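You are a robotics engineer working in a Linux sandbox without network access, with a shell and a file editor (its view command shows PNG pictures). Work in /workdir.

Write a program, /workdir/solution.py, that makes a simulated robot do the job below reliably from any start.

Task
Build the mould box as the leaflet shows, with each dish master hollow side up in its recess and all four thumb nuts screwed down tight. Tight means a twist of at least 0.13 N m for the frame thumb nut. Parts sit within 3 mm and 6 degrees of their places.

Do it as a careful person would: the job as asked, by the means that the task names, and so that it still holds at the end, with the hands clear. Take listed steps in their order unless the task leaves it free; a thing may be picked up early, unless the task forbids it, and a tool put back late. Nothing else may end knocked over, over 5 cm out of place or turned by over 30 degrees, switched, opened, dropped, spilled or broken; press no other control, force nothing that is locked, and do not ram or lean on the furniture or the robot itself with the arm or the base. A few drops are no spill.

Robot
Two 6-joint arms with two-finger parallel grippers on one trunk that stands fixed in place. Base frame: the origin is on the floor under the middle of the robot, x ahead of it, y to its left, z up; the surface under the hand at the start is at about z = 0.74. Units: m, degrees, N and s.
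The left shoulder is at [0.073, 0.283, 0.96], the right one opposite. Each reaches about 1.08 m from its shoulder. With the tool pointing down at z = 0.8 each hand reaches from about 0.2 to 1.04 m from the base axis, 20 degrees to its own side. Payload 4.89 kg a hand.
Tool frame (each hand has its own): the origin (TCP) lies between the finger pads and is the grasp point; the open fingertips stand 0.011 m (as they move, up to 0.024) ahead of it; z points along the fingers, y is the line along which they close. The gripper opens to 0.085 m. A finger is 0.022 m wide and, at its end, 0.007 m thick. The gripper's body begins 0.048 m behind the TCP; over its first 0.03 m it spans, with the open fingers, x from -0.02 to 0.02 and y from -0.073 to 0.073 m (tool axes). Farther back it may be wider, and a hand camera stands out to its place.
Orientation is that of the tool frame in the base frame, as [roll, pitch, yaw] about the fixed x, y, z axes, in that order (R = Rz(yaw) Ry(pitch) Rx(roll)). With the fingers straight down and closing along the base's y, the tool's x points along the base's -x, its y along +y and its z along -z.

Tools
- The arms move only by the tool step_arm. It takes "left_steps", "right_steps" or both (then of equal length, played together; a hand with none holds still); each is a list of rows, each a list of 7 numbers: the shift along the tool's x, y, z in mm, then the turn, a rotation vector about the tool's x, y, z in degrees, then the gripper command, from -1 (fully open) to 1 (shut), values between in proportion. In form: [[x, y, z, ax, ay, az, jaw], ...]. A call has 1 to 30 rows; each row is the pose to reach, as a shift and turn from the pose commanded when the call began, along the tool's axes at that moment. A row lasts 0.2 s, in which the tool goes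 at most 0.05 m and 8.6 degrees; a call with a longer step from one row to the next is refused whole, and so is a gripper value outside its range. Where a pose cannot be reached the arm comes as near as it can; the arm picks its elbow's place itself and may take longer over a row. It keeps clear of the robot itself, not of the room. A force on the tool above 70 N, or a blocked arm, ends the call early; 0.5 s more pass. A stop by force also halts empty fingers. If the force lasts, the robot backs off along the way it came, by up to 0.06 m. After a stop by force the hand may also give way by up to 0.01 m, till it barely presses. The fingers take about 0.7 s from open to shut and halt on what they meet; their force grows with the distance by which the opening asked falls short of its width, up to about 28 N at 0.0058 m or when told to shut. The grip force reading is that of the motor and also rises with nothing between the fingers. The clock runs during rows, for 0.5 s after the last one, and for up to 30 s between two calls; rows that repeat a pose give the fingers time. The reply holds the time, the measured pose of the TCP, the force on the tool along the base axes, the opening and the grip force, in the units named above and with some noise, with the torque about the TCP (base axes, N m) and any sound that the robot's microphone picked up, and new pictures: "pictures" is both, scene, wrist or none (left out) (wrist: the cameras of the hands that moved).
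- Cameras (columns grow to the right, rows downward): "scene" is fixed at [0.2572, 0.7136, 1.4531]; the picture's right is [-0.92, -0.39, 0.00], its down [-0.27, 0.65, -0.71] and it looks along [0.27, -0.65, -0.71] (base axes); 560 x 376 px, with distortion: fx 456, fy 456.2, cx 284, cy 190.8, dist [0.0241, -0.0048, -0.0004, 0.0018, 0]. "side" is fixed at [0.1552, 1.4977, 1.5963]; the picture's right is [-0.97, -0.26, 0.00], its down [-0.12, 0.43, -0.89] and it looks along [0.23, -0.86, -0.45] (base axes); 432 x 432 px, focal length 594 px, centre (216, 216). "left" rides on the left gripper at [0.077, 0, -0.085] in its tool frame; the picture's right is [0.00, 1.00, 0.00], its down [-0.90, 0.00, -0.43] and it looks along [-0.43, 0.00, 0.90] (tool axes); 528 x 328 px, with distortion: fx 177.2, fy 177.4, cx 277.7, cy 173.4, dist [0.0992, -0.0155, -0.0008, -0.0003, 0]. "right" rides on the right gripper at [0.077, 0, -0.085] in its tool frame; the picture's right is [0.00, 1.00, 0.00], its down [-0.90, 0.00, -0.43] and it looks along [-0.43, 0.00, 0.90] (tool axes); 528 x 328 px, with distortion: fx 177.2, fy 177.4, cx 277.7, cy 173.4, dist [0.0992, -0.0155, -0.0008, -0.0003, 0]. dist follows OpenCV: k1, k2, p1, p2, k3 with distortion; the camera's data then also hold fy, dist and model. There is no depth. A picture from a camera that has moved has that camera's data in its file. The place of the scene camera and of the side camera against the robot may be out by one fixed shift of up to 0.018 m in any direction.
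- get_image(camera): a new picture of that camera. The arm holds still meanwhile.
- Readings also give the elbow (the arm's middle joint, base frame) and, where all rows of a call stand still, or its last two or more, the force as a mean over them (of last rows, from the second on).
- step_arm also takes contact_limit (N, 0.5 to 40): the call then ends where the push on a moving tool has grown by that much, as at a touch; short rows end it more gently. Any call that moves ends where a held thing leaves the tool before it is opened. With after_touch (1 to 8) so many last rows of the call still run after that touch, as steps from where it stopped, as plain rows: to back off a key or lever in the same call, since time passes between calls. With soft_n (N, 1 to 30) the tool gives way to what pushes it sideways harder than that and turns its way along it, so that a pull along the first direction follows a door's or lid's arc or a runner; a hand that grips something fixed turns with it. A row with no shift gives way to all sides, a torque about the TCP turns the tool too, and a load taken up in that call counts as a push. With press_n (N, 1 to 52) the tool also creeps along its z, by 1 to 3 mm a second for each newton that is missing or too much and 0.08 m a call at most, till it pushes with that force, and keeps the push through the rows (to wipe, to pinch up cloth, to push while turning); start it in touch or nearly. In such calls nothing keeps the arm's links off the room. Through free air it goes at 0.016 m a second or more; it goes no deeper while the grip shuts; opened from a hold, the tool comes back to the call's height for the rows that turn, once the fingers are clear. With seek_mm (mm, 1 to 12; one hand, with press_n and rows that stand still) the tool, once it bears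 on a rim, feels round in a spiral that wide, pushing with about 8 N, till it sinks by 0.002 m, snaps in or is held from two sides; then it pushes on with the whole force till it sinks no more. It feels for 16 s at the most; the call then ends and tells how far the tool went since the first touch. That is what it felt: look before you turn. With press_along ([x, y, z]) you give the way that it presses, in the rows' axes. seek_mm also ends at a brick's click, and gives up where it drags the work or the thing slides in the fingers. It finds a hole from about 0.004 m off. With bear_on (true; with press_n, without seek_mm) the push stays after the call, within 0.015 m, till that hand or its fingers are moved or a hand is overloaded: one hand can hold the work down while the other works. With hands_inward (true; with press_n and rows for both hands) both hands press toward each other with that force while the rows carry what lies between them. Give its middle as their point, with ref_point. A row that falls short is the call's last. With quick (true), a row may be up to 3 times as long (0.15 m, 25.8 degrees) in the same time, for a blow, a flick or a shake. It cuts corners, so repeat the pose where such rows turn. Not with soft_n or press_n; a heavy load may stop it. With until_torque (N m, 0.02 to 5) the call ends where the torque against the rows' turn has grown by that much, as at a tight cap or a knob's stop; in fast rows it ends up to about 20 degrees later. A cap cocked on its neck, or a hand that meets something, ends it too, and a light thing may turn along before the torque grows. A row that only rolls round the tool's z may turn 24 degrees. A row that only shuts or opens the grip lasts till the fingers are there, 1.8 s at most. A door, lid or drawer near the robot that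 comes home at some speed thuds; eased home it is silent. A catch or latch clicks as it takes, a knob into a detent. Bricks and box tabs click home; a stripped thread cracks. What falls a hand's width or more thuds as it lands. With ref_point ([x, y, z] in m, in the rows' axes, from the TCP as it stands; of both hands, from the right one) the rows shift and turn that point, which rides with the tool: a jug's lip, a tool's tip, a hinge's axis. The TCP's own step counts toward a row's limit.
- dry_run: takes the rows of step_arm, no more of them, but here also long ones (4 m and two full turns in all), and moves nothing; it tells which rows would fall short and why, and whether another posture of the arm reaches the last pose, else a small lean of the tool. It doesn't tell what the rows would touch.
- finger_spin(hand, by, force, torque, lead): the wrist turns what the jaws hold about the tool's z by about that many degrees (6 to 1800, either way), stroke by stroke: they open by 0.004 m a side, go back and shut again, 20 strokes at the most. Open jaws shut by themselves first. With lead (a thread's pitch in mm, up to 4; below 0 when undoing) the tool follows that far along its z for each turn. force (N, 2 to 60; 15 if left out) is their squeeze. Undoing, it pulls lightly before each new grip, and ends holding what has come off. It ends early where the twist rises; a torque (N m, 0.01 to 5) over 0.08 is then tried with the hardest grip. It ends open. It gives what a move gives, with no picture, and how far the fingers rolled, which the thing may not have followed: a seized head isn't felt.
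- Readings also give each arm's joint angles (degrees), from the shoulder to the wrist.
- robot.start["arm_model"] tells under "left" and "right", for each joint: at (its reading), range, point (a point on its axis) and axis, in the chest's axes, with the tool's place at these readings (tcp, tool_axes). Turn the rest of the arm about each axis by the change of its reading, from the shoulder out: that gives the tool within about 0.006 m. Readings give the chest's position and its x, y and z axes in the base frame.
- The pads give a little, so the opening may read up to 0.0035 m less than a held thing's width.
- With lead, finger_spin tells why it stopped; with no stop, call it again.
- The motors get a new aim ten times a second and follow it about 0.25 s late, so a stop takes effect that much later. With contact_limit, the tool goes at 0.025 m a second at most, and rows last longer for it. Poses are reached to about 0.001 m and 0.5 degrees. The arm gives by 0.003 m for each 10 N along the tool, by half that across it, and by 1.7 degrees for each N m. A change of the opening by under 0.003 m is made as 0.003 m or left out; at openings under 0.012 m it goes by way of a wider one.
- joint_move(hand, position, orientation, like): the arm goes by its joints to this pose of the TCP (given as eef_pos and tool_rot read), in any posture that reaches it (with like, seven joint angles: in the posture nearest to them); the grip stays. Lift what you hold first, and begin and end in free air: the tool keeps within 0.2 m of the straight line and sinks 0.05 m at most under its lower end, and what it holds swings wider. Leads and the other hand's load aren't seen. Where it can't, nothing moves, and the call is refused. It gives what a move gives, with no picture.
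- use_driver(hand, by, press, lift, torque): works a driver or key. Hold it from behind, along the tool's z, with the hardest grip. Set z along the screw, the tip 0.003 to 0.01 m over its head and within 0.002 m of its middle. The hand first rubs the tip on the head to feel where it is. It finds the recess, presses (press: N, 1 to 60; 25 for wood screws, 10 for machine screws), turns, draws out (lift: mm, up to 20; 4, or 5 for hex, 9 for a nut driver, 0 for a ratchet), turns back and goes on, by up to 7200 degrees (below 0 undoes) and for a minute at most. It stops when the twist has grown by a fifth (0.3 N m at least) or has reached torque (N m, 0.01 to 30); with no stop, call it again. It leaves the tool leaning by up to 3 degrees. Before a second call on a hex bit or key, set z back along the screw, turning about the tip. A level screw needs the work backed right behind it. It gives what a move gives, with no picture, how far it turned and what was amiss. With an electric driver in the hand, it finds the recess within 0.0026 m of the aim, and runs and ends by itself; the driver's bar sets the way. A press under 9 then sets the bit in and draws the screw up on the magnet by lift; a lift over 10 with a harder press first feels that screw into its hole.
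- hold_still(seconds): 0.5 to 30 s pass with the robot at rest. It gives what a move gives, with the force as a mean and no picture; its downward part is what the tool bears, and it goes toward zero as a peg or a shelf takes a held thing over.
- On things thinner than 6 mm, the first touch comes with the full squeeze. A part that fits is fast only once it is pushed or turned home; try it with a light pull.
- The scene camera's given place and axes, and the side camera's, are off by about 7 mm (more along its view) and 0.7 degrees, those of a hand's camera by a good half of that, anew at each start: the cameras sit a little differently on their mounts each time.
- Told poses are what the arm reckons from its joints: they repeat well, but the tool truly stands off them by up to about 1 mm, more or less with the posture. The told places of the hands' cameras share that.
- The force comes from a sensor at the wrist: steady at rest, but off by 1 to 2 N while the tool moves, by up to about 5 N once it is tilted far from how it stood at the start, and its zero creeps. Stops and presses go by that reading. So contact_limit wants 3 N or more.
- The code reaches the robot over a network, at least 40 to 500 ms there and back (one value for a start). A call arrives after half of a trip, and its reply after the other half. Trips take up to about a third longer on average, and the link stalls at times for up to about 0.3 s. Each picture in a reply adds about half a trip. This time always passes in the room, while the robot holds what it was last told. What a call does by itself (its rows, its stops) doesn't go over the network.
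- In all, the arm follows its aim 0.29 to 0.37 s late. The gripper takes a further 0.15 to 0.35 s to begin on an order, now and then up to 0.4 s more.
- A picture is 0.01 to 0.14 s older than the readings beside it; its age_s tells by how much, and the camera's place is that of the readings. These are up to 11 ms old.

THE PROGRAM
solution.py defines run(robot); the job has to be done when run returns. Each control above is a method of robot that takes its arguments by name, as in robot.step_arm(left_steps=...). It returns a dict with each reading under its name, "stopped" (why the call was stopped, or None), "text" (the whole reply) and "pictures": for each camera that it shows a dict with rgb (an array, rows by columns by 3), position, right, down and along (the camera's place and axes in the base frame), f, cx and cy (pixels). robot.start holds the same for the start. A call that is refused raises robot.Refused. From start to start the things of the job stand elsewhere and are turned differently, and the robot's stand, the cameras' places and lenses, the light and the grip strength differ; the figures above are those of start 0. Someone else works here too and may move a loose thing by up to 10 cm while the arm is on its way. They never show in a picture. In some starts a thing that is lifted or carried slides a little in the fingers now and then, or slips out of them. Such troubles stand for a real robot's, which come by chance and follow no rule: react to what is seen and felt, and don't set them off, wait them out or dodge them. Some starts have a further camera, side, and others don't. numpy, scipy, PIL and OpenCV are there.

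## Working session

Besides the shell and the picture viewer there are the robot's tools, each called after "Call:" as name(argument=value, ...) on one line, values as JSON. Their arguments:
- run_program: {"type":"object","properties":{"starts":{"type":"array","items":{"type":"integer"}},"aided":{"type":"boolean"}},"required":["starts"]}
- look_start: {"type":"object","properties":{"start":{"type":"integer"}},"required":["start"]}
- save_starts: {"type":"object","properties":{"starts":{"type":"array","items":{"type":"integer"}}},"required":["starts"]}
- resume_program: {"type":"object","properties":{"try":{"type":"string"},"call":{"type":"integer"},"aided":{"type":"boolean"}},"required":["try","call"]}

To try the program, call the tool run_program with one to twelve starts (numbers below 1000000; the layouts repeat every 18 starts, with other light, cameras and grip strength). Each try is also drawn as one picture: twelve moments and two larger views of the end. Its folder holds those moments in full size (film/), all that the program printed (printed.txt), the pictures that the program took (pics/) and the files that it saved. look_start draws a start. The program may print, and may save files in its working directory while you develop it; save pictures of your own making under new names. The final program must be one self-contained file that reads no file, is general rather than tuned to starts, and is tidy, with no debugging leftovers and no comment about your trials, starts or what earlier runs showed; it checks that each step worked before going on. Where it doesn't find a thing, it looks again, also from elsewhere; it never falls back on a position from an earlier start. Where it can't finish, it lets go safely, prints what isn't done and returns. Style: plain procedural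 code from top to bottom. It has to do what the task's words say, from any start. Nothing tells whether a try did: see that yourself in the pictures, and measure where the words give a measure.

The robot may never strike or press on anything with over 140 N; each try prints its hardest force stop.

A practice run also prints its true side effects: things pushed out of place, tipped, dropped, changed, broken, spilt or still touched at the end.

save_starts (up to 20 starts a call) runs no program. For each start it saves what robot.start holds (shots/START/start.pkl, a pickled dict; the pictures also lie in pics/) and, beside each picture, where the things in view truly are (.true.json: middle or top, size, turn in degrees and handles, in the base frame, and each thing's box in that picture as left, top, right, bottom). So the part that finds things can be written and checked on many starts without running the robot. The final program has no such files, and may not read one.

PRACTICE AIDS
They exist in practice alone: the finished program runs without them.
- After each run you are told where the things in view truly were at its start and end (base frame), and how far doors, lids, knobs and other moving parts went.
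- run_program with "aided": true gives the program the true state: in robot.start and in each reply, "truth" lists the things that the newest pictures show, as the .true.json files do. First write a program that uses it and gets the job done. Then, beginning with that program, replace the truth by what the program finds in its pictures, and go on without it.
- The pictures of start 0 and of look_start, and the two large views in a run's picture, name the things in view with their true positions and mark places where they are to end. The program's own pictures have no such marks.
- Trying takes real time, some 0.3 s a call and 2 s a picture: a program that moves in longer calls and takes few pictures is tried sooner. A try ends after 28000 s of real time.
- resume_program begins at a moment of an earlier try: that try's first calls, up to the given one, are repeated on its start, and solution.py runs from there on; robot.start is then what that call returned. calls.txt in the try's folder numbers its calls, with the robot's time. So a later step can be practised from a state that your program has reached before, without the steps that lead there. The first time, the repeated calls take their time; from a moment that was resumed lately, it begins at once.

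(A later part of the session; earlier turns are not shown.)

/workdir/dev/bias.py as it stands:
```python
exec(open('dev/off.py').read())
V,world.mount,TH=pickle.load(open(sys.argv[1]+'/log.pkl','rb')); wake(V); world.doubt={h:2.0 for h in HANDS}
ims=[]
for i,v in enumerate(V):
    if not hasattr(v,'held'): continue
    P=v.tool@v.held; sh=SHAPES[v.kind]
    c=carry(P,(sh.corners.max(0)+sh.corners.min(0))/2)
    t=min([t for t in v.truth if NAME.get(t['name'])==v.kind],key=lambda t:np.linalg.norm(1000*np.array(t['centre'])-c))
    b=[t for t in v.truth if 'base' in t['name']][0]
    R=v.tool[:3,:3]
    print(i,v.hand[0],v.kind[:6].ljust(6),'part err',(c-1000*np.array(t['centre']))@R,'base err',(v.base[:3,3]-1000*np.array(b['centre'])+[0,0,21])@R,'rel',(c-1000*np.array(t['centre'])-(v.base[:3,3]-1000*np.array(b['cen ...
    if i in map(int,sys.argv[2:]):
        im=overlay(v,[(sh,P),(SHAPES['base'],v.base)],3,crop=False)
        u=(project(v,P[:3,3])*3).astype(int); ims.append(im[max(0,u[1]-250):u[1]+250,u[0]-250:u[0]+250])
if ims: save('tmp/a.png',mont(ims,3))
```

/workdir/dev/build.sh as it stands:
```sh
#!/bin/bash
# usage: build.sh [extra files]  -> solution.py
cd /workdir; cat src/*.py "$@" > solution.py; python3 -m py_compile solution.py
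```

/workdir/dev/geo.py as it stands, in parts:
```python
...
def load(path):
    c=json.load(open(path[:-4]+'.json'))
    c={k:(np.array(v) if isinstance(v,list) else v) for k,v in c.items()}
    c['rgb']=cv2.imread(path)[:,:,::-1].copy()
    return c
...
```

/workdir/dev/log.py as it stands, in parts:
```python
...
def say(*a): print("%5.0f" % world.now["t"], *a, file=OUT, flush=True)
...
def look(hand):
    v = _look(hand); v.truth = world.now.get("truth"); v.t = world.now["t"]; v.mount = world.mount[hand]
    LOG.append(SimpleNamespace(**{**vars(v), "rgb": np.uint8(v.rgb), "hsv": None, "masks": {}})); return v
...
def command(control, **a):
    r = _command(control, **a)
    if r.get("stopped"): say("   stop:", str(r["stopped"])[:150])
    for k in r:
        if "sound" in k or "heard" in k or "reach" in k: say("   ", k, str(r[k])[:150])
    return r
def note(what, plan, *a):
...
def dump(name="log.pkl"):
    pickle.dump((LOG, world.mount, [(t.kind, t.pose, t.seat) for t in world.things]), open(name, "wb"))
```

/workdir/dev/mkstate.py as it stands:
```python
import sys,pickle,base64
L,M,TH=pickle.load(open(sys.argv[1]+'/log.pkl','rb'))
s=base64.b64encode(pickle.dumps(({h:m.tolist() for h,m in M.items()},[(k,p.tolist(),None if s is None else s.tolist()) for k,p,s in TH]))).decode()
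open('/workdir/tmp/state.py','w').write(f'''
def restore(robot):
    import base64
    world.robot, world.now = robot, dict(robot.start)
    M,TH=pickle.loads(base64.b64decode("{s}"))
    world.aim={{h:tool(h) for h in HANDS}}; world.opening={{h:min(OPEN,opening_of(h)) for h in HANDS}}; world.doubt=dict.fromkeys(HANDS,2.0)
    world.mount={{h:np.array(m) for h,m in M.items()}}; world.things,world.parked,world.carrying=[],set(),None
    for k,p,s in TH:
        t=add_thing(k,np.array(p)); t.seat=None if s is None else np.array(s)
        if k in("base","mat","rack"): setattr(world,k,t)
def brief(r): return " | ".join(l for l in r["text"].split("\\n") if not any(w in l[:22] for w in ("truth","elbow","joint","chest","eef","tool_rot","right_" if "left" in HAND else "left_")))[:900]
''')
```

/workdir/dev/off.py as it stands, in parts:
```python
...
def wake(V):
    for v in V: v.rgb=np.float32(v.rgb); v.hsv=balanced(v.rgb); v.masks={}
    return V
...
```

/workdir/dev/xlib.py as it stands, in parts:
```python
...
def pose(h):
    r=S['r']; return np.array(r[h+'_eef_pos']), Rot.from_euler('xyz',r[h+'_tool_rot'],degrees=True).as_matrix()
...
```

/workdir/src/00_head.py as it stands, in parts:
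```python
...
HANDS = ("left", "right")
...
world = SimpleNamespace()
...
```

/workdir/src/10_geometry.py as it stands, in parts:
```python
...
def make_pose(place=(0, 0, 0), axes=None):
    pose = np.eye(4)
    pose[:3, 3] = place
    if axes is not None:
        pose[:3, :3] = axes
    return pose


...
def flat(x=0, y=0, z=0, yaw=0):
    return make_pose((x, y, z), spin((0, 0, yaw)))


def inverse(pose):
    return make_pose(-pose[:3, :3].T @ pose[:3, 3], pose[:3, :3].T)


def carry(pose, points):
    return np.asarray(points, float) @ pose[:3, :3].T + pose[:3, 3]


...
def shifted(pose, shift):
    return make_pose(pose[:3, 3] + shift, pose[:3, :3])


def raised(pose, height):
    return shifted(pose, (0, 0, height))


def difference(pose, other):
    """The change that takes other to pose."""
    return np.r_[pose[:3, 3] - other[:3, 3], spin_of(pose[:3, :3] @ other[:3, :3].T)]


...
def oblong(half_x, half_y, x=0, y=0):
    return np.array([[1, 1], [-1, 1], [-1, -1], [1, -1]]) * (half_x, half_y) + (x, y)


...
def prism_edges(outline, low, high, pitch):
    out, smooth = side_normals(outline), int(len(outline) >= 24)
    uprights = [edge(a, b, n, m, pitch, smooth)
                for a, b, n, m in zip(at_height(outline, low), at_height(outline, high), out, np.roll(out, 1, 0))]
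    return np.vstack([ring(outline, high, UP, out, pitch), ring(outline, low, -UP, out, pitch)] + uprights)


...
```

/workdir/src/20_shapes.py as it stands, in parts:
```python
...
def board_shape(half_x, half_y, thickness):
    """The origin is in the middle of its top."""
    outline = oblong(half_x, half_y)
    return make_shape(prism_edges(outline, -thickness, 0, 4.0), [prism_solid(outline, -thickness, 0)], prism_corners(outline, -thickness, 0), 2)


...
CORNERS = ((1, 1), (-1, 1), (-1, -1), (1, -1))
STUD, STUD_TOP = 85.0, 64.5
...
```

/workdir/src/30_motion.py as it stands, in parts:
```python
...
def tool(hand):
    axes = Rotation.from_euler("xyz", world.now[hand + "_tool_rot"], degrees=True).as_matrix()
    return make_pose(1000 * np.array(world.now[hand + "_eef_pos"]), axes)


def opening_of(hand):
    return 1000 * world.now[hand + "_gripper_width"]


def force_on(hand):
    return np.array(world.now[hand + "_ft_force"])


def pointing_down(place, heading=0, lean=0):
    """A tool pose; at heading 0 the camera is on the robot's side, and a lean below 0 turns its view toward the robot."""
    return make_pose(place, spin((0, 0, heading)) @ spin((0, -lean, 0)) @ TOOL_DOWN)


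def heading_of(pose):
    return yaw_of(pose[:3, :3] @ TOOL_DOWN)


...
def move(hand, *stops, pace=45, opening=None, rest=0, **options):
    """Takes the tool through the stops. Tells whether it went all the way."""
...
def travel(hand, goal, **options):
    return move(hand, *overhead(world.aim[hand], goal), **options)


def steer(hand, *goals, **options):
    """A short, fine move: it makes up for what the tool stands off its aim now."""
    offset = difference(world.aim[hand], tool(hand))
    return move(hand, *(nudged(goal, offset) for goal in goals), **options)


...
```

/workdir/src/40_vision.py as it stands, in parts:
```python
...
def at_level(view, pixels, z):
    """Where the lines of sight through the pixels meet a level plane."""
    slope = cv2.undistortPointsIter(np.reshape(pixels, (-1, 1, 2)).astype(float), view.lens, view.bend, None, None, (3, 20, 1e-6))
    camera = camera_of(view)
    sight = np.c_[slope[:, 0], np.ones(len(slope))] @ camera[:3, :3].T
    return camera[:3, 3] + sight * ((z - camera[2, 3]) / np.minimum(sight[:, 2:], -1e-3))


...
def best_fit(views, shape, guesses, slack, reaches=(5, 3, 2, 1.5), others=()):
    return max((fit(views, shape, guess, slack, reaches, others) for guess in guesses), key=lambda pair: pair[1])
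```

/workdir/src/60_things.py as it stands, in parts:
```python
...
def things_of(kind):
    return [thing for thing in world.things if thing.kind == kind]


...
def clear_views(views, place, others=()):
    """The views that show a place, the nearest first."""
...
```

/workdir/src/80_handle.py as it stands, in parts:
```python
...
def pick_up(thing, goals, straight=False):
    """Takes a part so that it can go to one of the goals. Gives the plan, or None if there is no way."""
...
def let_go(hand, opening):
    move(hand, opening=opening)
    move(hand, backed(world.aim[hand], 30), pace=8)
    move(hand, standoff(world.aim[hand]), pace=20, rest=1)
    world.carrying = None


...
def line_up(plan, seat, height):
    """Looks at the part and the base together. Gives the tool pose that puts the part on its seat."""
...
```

View /workdir/tmp/a.png

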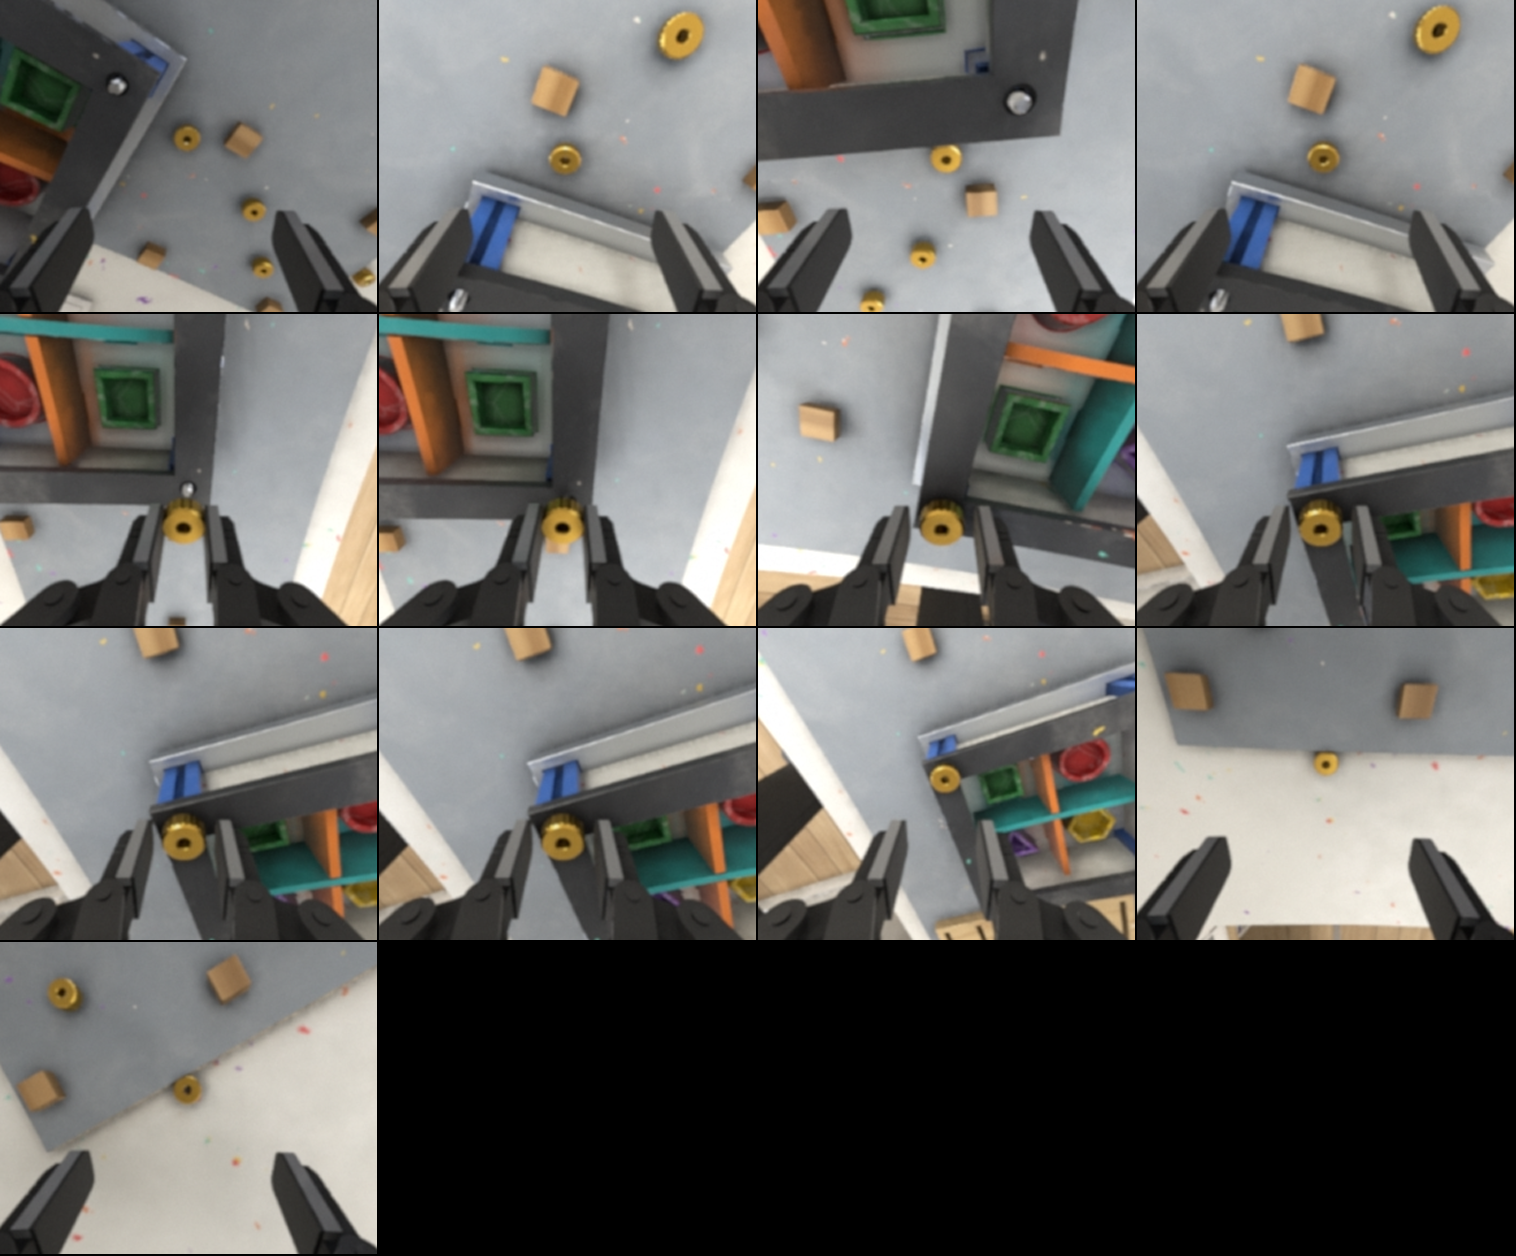

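```bash
cd /workdir
cat > tmp/a.py <<'E'
exec(open('dev/off.py').read())
V,world.mount,TH=pickle.load(open('runs/010_start4/log.pkl','rb')); wake(V); world.doubt={h:2.0 for h in HANDS}
F=flat(633,286,0,-1.8)
for x,y in CORNERS:
  for h in (8,):
    sh=board_shape(h,h,12); sh.edges=prism_edges(oblong(h,h),-12,0,1.0)
    G=[F@flat(x*a,y*b,761) for a in range(60,96,4) for b in range(60,96,4)]
    vs=clear_views(V[:4]+V[-2:],G[40][:3,3])[:2]
    p,b=best_fit(vs,sh,G,(3,3,1,.05,.05,.3),(3,2)); print(h,(inverse(F)@p)[:3,3],b)
v=V[-2]; print(carry(inverse(F),at_level(v,np.array([(30,42),(58,43),(58,69),(31,68),(201,50),(228,52),(225,77),(198,77)])/1+[130,60],761)))
E
python3 tmp/a.py; cat > tmp/x.py <<'E'
HAND="left"
def run(robot):
    restore(robot)
    try:
        seat=flat(-STUD,-STUD,64)
        thing=[t for t in things_of("nut") if t.seat is None][-1]
        plan=pick_up(thing,[(world.base.pose@seat,0)],True); note("plan",plan); hand=plan.hand
        goal=pointing_down((0,0,0),80); goal=shifted(goal,(world.base.pose@seat)[:3,3]-(goal@plan.held)[:3,3])
        seat2=inverse(world.base.pose)@goal@plan.held
        travel(hand,raised(goal,14),rest=1); goal=line_up(plan,seat2,0)
        steer(hand,raised(goal,-2),pace=2,contact_limit=3); say("touch",tool(hand)[2,3]-goal[2,3],force_on(hand))
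        for by in (60,150,170,200,340,600,900,100):
            r=command("finger_spin",hand=hand,by=by,force=15,torque=0.2,lead=1.0); world.aim[hand]=tool(hand); world.opening[hand]=opening_of(hand)
            say("spin",by,difference(tool(hand),goal)[:3],"%.0f"%heading_of(tool(hand)),r["left_joint angles"][-1],brief(r)[100:])
            move(hand,make_pose(world.aim[hand][:3,3],goal[:3,:3]))
        move(hand,opening=0)
        for k in range(8):
            r=command("step_arm",left_steps=[[0,0,0,0,0,0.5,1]]*3); say("twist",heading_of(tool(hand)),r["left_torque"],r["stopped"])
            if abs(r["left_torque"][2])>0.22: break
        world.aim[hand]=tool(hand)
        let_go(hand,36); look(hand)
    finally: dump()
E
dev/build.sh dev/log.py tmp/state.py tmp/x.py
```

```text
8 [ 80.7  80.9 760.7] 0.5130108871388794
8 [-85.1  80.7 761. ] 0.426735047574228
8 [-77.  -81.1 761.2] 0.5878751806026743
8 [ 82.7 -81.  760.3] 0.5537232931793272
[[ 89.9  79.2 761. ]
 [ 65.1  78.3 761. ]
 [ 69.9 102.3 761. ]
 [ 95.3 102.9 761. ]
 [-70.5  78.6 761. ]
 [-96.3  80.  761. ]
 [-99.2 103.8 761. ]
 [-72.  104.5 761. ]]
```

Call:
resume_program(try="009_start4", call=440)

```text
start 4: the program ran to its end; ended at 894 s after 47 calls; force stops 0; side effects: none; picture: runs/011_start4/film.png
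truly, at the start (base frame, m): mould box base middle [0.617, 0.016, 0.792], turned -92.0 degrees; round dish master middle [0.458, 0.301, 0.761], turned -92.0 degrees; hexagonal dish master middle [0.425, 0.129, 0.761], turned -26.0 degrees; square dish master middle [0.427, 0.386, 0.761], turned -162.0 degrees; triangular dish master middle [0.423, 0.211, 0.761], turned 78.0 degrees; orange divider middle [0.427, -0.264, 0.773], turned -92.0 degrees; teal divider middle [0.479, -0.265, 0.773], turned -92.0 degrees; grooved corner post middle [0.447, 0.066, 0.776], turned -92.0 degrees; grooved corner post middle [0.636, -0.146, 0.776], turned -67.0 degrees; grooved corner post middle [0.397, 0.021, 0.776], turned -129.0 degrees; grooved corner post middle [0.439, -0.059, 0.776], turned -14.0 degrees; wall panel middle [0.531, -0.266, 0.775], turned -92.0 degrees; wall panel middle [0.583, -0.268, 0.775], turned -92.0 degrees; wall panel middle [0.635, -0.269, 0.775], turned -92.0 degrees; wall panel middle [0.687, -0.271, 0.775], turned -92.0 degrees; top frame middle [0.633, 0.286, 0.765], turned -92.0 degrees
truly, at the end (base frame, m): mould box base middle [0.617, 0.016, 0.792], turned -92.0 degrees; round dish master middle [0.658, 0.055, 0.778], turned -100.0 degrees; hexagonal dish master middle [0.656, -0.025, 0.778], turned 28.0 degrees; square dish master middle [0.578, 0.057, 0.778], turned 179.0 degrees; triangular dish master middle [0.568, -0.032, 0.778], turned 28.0 degrees; orange divider middle [0.617, 0.016, 0.788], turned -91.0 degrees; teal divider middle [0.618, 0.016, 0.788], turned 179.0 degrees; grooved corner post middle [0.53, -0.066, 0.794], turned -90.0 degrees; grooved corner post middle [0.705, 0.099, 0.794], turned -91.0 degrees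; grooved corner post middle [0.7, -0.071, 0.794], turned -92.0 degrees; grooved corner post middle [0.534, 0.104, 0.794], turned -1.0 degrees; wall panel middle [0.615, -0.069, 0.796], turned 178.0 degrees; wall panel middle [0.619, 0.101, 0.796], turned 178.0 degrees; wall panel middle [0.532, 0.018, 0.796], turned -91.0 degrees; wall panel middle [0.703, 0.014, 0.796], turned -92.0 degrees; top frame middle [0.617, 0.016, 0.825], turned -91.0 degrees
```

```bash
cd /workdir && cat runs/011_start4/notes.txt | cut -c1-400
```

```text
  696 plan nut left cost 10 open 38 width 21.6 heading -11 lean 0 -> heading -2 [534.6 103.7 834.4]
  700   look 2 held [-0.7  0.2 -0.1  0.  -0.7 -0. ] 0.56 base [-0.1 -0.3  1.2 -0.  -0.   0.1] 0.73
  703    stop: stopped in row 6 (left hand): the force on the tool changed by as much as was asked; the commanded pose now lies on the row's line, as far along as th
  703 touch 5.201292395484302 [-0.7  0.   0.2]
  710 spin 60 [0.5 0.3 5. ] 20 40.2 0.06, -0.01, 0.02] | left_gripper_width: 0.0324 | left_gripper_force: 0.0 | fingers rolled: 60.0 | strokes: 1
  721 spin 150 [0.3 1.  4.5] -70 -50.1 [0.07, 0.01, 0.01] | left_gripper_width: 0.0324 | left_gripper_force: 0.1 | fingers rolled: 150.0 | strokes: 2
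  735 spin 170 [0.3 0.8 4.2] -90 -70.0  [0.07, 0.0, 0.01] | left_gripper_width: 0.0324 | left_gripper_force: 0.2 | fingers rolled: 170.0 | strokes: 2
  750 spin 200 [0.4 0.6 3.9] -120 -100.2 0.06, -0.03, 0.02] | left_gripper_width: 0.0328 | left_gripper_force: 0.0 | fingers rolled: 200.0 | strokes: 2
  777 spin 340 [0.6 0.5 3.3] -80 -60.6  [0.07, -0.03, 0.02] | left_gripper_width: 0.0328 | left_gripper_force: 0.1 | fingers rolled: 340.0 | strokes: 3
  814 spin 600 [0.7 0.4 1.9] -160 -140.2 [0.03, 0.0, 0.02] | left_gripper_width: 0.0335 | left_gripper_force: 0.1 | fingers rolled: 600.0 | strokes: 4
  860    stop: the twist at the wrist rose to the torque asked for
  860 spin 900 [1.  0.8 0.9] -13 6.6 01, -0.04, 0.02] | left_gripper_width: 0.0324 | left_gripper_force: 0.1 | fingers rolled: 431.0 | strokes: 5 | stopped: the twist at the wrist rose to the torque asked for
  876    stop: the twist at the wrist rose to the torque asked for
  876 spin 100 [0.6 1.1 1. ] 76 96.1  [0.05, 0.01, 0.01] | left_gripper_width: 0.0324 | left_gripper_force: 0.1 | fingers rolled: 0.0 | strokes: 2 | stopped: the twist at the wrist rose to the torque asked for
  880 twist 79.6 [0.05, 0.02, 0.1] None
  881 twist 79.3 [0.06, 0.0, 0.1] None
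  882 twist 78.8 [0.07, -0.06, 0.13] None
  884 twist 78.29999999999998 [-0.02, 0.01, 0.13] None
  885 twist 77.8 [0.04, 0.02, 0.17] None
  887 twist 77.00078541451226 [0.07, 0.07, 0.16] None
  888 twist 76.7007854145123 [0.08, -0.02, 0.18] None
  889 twist 76.40078541451228 [0.05, 0.0, 0.22] None
```

```bash
cd /workdir && wc -l src/*.py dev/*.py && cat src/00_head.py src/10_geometry.py
```

```text
   29 src/00_head.py
  151 src/10_geometry.py
  112 src/20_shapes.py
   96 src/30_motion.py
  139 src/40_vision.py
   81 src/50_find.py
  119 src/55_colour.py
  105 src/60_things.py
   65 src/65_survey.py
  126 src/70_plan.py
  152 src/80_handle.py
   46 src/90_job.py
   15 dev/bias.py
   22 dev/collect.py
   42 dev/geo.py
    6 dev/head.py
   26 dev/inv.py
   28 dev/log.py
   93 dev/meas.py
   15 dev/mkstate.py
   33 dev/off.py
   13 dev/run1.py
   48 dev/xlib.py
 1562 total
"""Builds the mould box as its leaflet shows: dishes, dividers, corner posts, walls, top frame, thumb nuts."""
import heapq
from functools import cache
from types import SimpleNamespace

import cv2
import numpy as np
from scipy import ndimage
from scipy.spatial import ConvexHull, cKDTree
from scipy.spatial.transform import Rotation

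HANDS = ("left", "right")
UP = np.array([0.0, 0.0, 1.0])
TOOL_DOWN = np.diag([-1.0, 1.0, -1.0])
OPEN = 85.0
TABLE = 740.0
MAT = TABLE + 9
BASE_TOP = MAT + 21.5
TRAVEL = TABLE + 195
LOW_TRAVEL = TABLE + 125
LEVEL = (8, 8, 0.3, 0.05, 0.05, 2)

world = SimpleNamespace()


class Trouble(Exception):
    """A step has not worked."""


# ---------------------------------------------------------------- poses (4 x 4 matrices, millimetres, degrees)

def unit(v):
    v = np.asarray(v, float)
    return v / np.maximum(np.linalg.norm(v, axis=-1, keepdims=True), 1e-12)


def make_pose(place=(0, 0, 0), axes=None):
    pose = np.eye(4)
    pose[:3, 3] = place
    if axes is not None:
        pose[:3, :3] = axes
    return pose


def spin(vector):
    return Rotation.from_rotvec(vector, degrees=True).as_matrix()


def spin_of(axes):
    return Rotation.from_matrix(axes[:3, :3]).as_rotvec(degrees=True)


def flat(x=0, y=0, z=0, yaw=0):
    return make_pose((x, y, z), spin((0, 0, yaw)))


def inverse(pose):
    return make_pose(-pose[:3, :3].T @ pose[:3, 3], pose[:3, :3].T)


def carry(pose, points):
    return np.asarray(points, float) @ pose[:3, :3].T + pose[:3, 3]


def nudged(pose, change):
    """Shifts a pose and turns it about its own origin, both along the room's axes."""
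    return make_pose(pose[:3, 3] + change[:3], spin(change[3:]) @ pose[:3, :3])


def shifted(pose, shift):
    return make_pose(pose[:3, 3] + shift, pose[:3, :3])


def raised(pose, height):
    return shifted(pose, (0, 0, height))


def difference(pose, other):
    """The change that takes other to pose."""
    return np.r_[pose[:3, 3] - other[:3, 3], spin_of(pose[:3, :3] @ other[:3, :3].T)]


def yaw_of(pose):
    return np.degrees(np.arctan2(pose[1, 0] - pose[0, 1], pose[0, 0] + pose[1, 1]))


def tilt_of(pose):
    return np.degrees(np.arccos(np.clip(pose[2, 2], -1, 1)))


def wrap(angle, period=360):
    return (angle + period / 2) % period - period / 2


# ---------------------------------------------------------------- shapes
# An edge row holds a point, the edge's direction, the normals of its two faces, and 1 where it is only an outline.

def polygon(sides, inradius, x=0, y=0):
    angle = 2 * np.pi * (np.arange(sides) + 0.5) / sides
    return np.c_[np.cos(angle), np.sin(angle)] * inradius / np.cos(np.pi / sides) + (x, y)


def oblong(half_x, half_y, x=0, y=0):
    return np.array([[1, 1], [-1, 1], [-1, -1], [1, -1]]) * (half_x, half_y) + (x, y)


def at_height(outline, z):
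    return np.c_[outline, np.full(len(outline), float(z))]


def edge(start, end, normal, other_normal, pitch, outline_only=0):
    count = max(1, int(round(np.linalg.norm(end - start) / pitch)))
    points = start + (end - start) * ((np.arange(count) + 0.5) / count)[:, None]
    return np.c_[points, np.tile(np.r_[unit(end - start), normal, other_normal, outline_only], (count, 1))]


def side_normals(outline):
    along = unit(np.roll(outline, -1, 0) - outline)
    return np.c_[along[:, 1], -along[:, 0], np.zeros(len(outline))]


def ring(outline, z, normals, other_normals, pitch):
    corners = at_height(outline, z)
    normals, other_normals = np.broadcast_to(normals, corners.shape), np.broadcast_to(other_normals, corners.shape)
    return np.vstack([edge(a, b, n, m, pitch) for a, b, n, m in zip(corners, np.roll(corners, -1, 0), normals, other_normals)])


def prism_edges(outline, low, high, pitch):
    out, smooth = side_normals(outline), int(len(outline) >= 24)
    uprights = [edge(a, b, n, m, pitch, smooth)
                for a, b, n, m in zip(at_height(outline, low), at_height(outline, high), out, np.roll(out, 1, 0))]
    return np.vstack([ring(outline, high, UP, out, pitch), ring(outline, low, -UP, out, pitch)] + uprights)


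def pit_edges(outline, top, depth, pitch):
    inward = -side_normals(outline)
    return np.vstack([ring(outline, top, UP, UP, pitch), ring(outline, top - depth, inward, inward, pitch)])


def moved_edges(pose, edges):
    turned = [edges[:, k:k + 3] @ pose[:3, :3].T for k in (3, 6, 9)]
    return np.column_stack([carry(pose, edges[:, :3])] + turned + [edges[:, 12]])


def solid(corners):
    """A convex body, as its bounding planes."""
    planes = ConvexHull(corners).equations
    return planes[np.unique(planes.round(4), axis=0, return_index=True)[1]]


def prism_corners(outline, low, high):
    return np.vstack([at_height(outline, low), at_height(outline, high)])


def prism_solid(outline, low, high):
    return solid(prism_corners(outline, low, high))


def moved_solids(pose, solids, grow=0.0):
    back = inverse(pose)
    return [planes @ back - (0, 0, 0, grow) for planes in solids]


def hidden(points, eye, solids):
    """Which of the points lie behind one of the solids, as seen from the eye."""
    covered, sight = np.zeros(len(points), bool), eye - points
    for planes in solids:
        gap, rate = points @ planes[:, :3].T + planes[:, 3], sight @ planes[:, :3].T
        meet = -gap / np.where(abs(rate) < 1e-9, 1e-9, rate)
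        enter = np.where(rate < -1e-9, meet, 0).max(1).clip(0)
        leave = np.where(rate >= -1e-9, meet, 1).min(1).clip(None, 1)
        covered |= enter < leave
    return covered


def clearance(points, solids):
    """How far the nearest of the points stays outside the solids; below zero it is inside."""
    if not len(points) or not solids:
        return 99.0
    return min((points @ planes[:, :3].T + planes[:, 3]).max(1).min() for planes in solids)
```

```bash
cd /workdir && cat src/20_shapes.py src/30_motion.py
```

```text
# ---------------------------------------------------------------- the parts of the kit

def make_shape(edges, solids, corners, sides, colour=None, hollow=False):
    return SimpleNamespace(edges=edges, solids=solids, corners=corners, sides=sides, colour=colour, hollow=hollow)


def dish_shape(sides, inradius, colour):
    outline = polygon(sides, inradius)
    edges = np.vstack([prism_edges(polygon(sides, inradius - 0.15), -12, 12, 1.5), ring(polygon(sides, inradius - 5), 12, UP, UP, 1.5)])
    return make_shape(edges, [prism_solid(outline, -12, 12)], prism_corners(outline[::1 + sides // 24], -12, 12), sides, colour, True)


def post_shape():
    side = np.array([[12.8, -4.1], [8.1, -4.1], [8.1, 4.1], [12.8, 4.1], [12.8, 12.8]])
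    outline = np.vstack([side @ spin((0, 0, turn))[:2, :2].T for turn in (0, 90, 180, 270)])
    bore = polygon(16, 3.85)
    edges = np.vstack([prism_edges(outline, -27, 27, 1.5), ring(bore, 27, UP, UP, 1.5), ring(bore, -27, -UP, -UP, 1.5)])
    bars = [oblong(8, 8)] + [oblong(4.4, 4.4, 8.6 * x, 8.6 * y) for x, y in CORNERS]
    return make_shape(edges, [prism_solid(bar, -27, 27) for bar in bars], prism_corners(oblong(13, 13), -27, 27), 4, "blue")


def panel_shape(profile, pieces, colour=None):
    """An upright plate 6 mm thick, along its own x."""
    stand = make_pose(axes=spin((90, 0, 0)))
    edges = moved_edges(stand, prism_edges(np.array(profile, float), -3, 3, 2.0))
    solids = moved_solids(stand, [prism_solid(piece, -3, 3) for piece in pieces])
    return make_shape(edges, solids, carry(stand, prism_corners(np.array(profile, float), -3, 3)), 2, colour)


def divider_shape(tab, notch_on_top, colour):
    feet = [[(x - 10, -17), (x - 10, -23), (x + 10, -23), (x + 10, -17)] for x in (-tab, tab)]
    lower_notch = [] if notch_on_top else [(-3.7, -17), (-3.7, 3), (3.7, 3), (3.7, -17)]
    upper_notch = [(3.7, 23), (3.7, 3), (-3.7, 3), (-3.7, 23)] if notch_on_top else []
    profile = [(-80, -17)] + feet[0] + lower_notch + feet[1] + [(80, -17), (80, 23)] + upper_notch + [(-80, 23)]
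    pieces = [oblong(38.2, 20, x, 3) for x in (-41.8, 41.8)] + [oblong(80, 10, 0, -7 if notch_on_top else 13)]
    return panel_shape(profile, pieces + [oblong(10, 4, x, -19) for x in (-tab, tab)], colour)


def frame_shape():
    holes = [ring(polygon(16, 3.8, STUD * x, STUD * y), 4, UP, UP, 1.5) for x, y in CORNERS]
    edges = np.vstack([prism_edges(oblong(100, 100), -4, 4, 2.0), pit_edges(oblong(76, 76), 4, 8, 2.0)] + holes)
    rails = [oblong(100, 12, 0, 88), oblong(100, 12, 0, -88), oblong(12, 100, 88, 0), oblong(12, 100, -88, 0)]
    return make_shape(edges, [prism_solid(rail, -4, 4) for rail in rails], prism_corners(oblong(100, 100), -4, 4), 4)


def nut_shape():
    outline, bore = polygon(32, 10.8), polygon(16, 2.8)
    edges = np.vstack([prism_edges(outline, -5.4, 5.4, 1.5), ring(bore, 6, UP, UP, 1.5), ring(bore, -6, -UP, -UP, 1.5)])
    corners = np.vstack([prism_corners(outline[::2], -5, 5), prism_corners(0.9 * outline[1::4], -6, 6)])
    return make_shape(edges, [prism_solid(outline, -5.4, 5.4)], corners, 32, "brass")


def board_shape(half_x, half_y, thickness):
    """The origin is in the middle of its top."""
    outline = oblong(half_x, half_y)
    return make_shape(prism_edges(outline, -thickness, 0, 4.0), [prism_solid(outline, -thickness, 0)], prism_corners(outline, -thickness, 0), 2)


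def base_shape():
    """The origin is in the middle of the plate's top."""
    recesses = [polygon(48, 24.3, -40, 40), polygon(6, 23.3, 40, 40), polygon(4, 21.3, -40, -40), polygon(3, 15.3, 46.5, -42)]
    slots = [oblong(11, 4, x, 0) for x in (-50, 50)] + [oblong(4, 11, 0, y) for y in (-35, 35)]
    pockets = [oblong(14, 14, STUD * x, STUD * y) for x, y in CORNERS]
    edges = np.vstack([prism_edges(oblong(108, 108), -14, 0, 2.0)] + [pit_edges(pit, 0, 6, 2.0) for pit in recesses + slots]
                      + [pit_edges(pit, 0, 4, 2.0) for pit in pockets])
    rods = [prism_edges(polygon(24, 2.9, STUD * x, STUD * y), 0, STUD_TOP, 2.0) for x, y in CORNERS]
    studs = [prism_solid(polygon(6, 2.6, STUD * x, STUD * y), 0, STUD_TOP) for x, y in CORNERS]
    return make_shape(np.vstack([edges] + [rod[rod[:, 12] > 0] for rod in rods]), [prism_solid(oblong(108, 108), -21, -6.5)] + studs, prism_corners(oblong(108, 108), -21, 0), 1)


CORNERS = ((1, 1), (-1, 1), (-1, -1), (1, -1))
STUD, STUD_TOP = 85.0, 64.5
SHAPES = {
    "mat": board_shape(170, 400, 9),
    "rack": board_shape(147, 93.5, 13),
    "base": base_shape(),
    "round dish": dish_shape(48, 23, "red"),
    "hexagonal dish": dish_shape(6, 22, "yellow"),
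    "square dish": dish_shape(4, 20, "green"),
    "triangular dish": dish_shape(3, 14, "purple"),
    "orange divider": divider_shape(50, True, "orange"),
    "teal divider": divider_shape(35, False, "teal"),
    "post": post_shape(),
    "wall": panel_shape(oblong(76.5, 25), [oblong(76.5, 25)]),
    "frame": frame_shape(),
    "nut": nut_shape(),
}


def fingertip(opening):
    """How far the fingertips stand ahead of the grasp point; they swing forward as they close."""
    return np.sqrt(57.5 ** 2 - (opening / 2 - 5.5) ** 2) - 33.2


def gripper_pieces(opening):
    """The corners of the gripper's convex pieces in its tool frame; the last three are its body, wrist and camera."""
    inner, tip = opening / 2, fingertip(opening)
    pad = [(11, inner + y, tip - z) for y in (0, 7.5) for z in (0, 38)]
    back = [(9.5, inner + y, tip - z) for y in (7, 13.5) for z in (5.5, 40)]
    links = [(14.5, inner + y, tip - z) for y, z in ((1, 37), (13, 37), (31, 44), (34, 52))]
    links += [(20, 70, -66), (20, 70, -88), (20, 7, -88)]
    pieces = [np.array([(x * a, y * side, z) for x, y, z in piece for a in (1, -1)])
              for piece in (pad, back, links) for side in (1, -1)]
    blocks = ((oblong(18, 22), -90, -48), (polygon(8, 38), -200, -70), (polygon(8, 55), -330, -170), (oblong(32, 28, 68), -120, -72))
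    return pieces + [prism_corners(*block) for block in blocks]


@cache
def gripper_solids(opening):
    return [solid(corners) for corners in gripper_pieces(opening)]


# ---------------------------------------------------------------- moving the arms

def command(control, **arguments):
    reply = getattr(world.robot, control)(**arguments)
    world.now.update(reply)
    return reply


def tool(hand):
    axes = Rotation.from_euler("xyz", world.now[hand + "_tool_rot"], degrees=True).as_matrix()
    return make_pose(1000 * np.array(world.now[hand + "_eef_pos"]), axes)


def opening_of(hand):
    return 1000 * world.now[hand + "_gripper_width"]


def force_on(hand):
    return np.array(world.now[hand + "_ft_force"])


def pointing_down(place, heading=0, lean=0):
    """A tool pose; at heading 0 the camera is on the robot's side, and a lean below 0 turns its view toward the robot."""
    return make_pose(place, spin((0, 0, heading)) @ spin((0, -lean, 0)) @ TOOL_DOWN)


def heading_of(pose):
    return yaw_of(pose[:3, :3] @ TOOL_DOWN)


def lean_of(pose):
    return 180 - tilt_of(pose)


def backed(pose, distance):
    return shifted(pose, -distance * pose[:3, 2])


def rows_along(start, stops, pace, turn_pace=8.2):
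    """Poses from start through the stops, a row apart. The wrist never turns through its back side."""
    poses = []
    for stop in stops:
        turn = heading_of(stop) - heading_of(start)
        swing = difference(stop, make_pose(start[:3, 3], spin((0, 0, turn)) @ start[:3, :3]))
        count = max(1, int(np.ceil(max(np.linalg.norm(swing[:3]) / pace, (abs(turn) + np.linalg.norm(swing[3:])) / turn_pace))))
        for part in np.arange(1, count + 1) / count:
            axes = spin((0, 0, turn * (part - 1))) @ spin(swing[3:] * part) @ spin((0, 0, turn)) @ start[:3, :3]
            poses.append(make_pose(start[:3, 3] + swing[:3] * part, axes))
        start = stop
    return poses


def as_rows(hand, poses):
    back, jaw = inverse(world.aim[hand]), 1 - 2 * world.opening[hand] / OPEN
    return [[float(value) for value in np.r_[(back @ pose)[:3, 3], spin_of(back @ pose), jaw]] for pose in poses]


def move(hand, *stops, pace=45, opening=None, rest=0, **options):
    """Takes the tool through the stops. Tells whether it went all the way."""
    if opening is not None:
        world.opening[hand] = float(np.clip(opening, 0, OPEN))
    poses = rows_along(world.aim[hand], stops or [world.aim[hand]], pace)
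    poses += poses[-1:] * rest
    while poses:
        batch, poses = poses[:24], poses[24:]
        reply = command("step_arm", **{hand + "_steps": as_rows(hand, batch)}, **options)
        miss = difference(tool(hand), batch[-1])
        if reply["stopped"] or np.linalg.norm(miss[:3]) > 6:
            world.aim[hand] = tool(hand)
            return False
        free = np.linalg.norm(force_on(hand)) < 3
        world.aim[hand] = nudged(batch[-1], 0.2 * miss * free)
    return True


def overhead(start, goal):
    """The stops on a way up, across above everything on the table, and down to the goal."""
    level = max(TRAVEL, min(start[2, 3], goal[2, 3]))
    return [raised(pose, level - pose[2, 3]) for pose in (start, goal) if pose[2, 3] < level - 1] + [goal]


def travel(hand, goal, **options):
    return move(hand, *overhead(world.aim[hand], goal), **options)


def steer(hand, *goals, **options):
    """A short, fine move: it makes up for what the tool stands off its aim now."""
    offset = difference(world.aim[hand], tool(hand))
    return move(hand, *(nudged(goal, offset) for goal in goals), **options)


def in_reach(hand, stops):
    rows = as_rows(hand, rows_along(world.aim[hand], stops, 250, 50))
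    return "fall short" not in world.robot.dry_run(**{hand + "_steps": rows[:30]})["text"]
```

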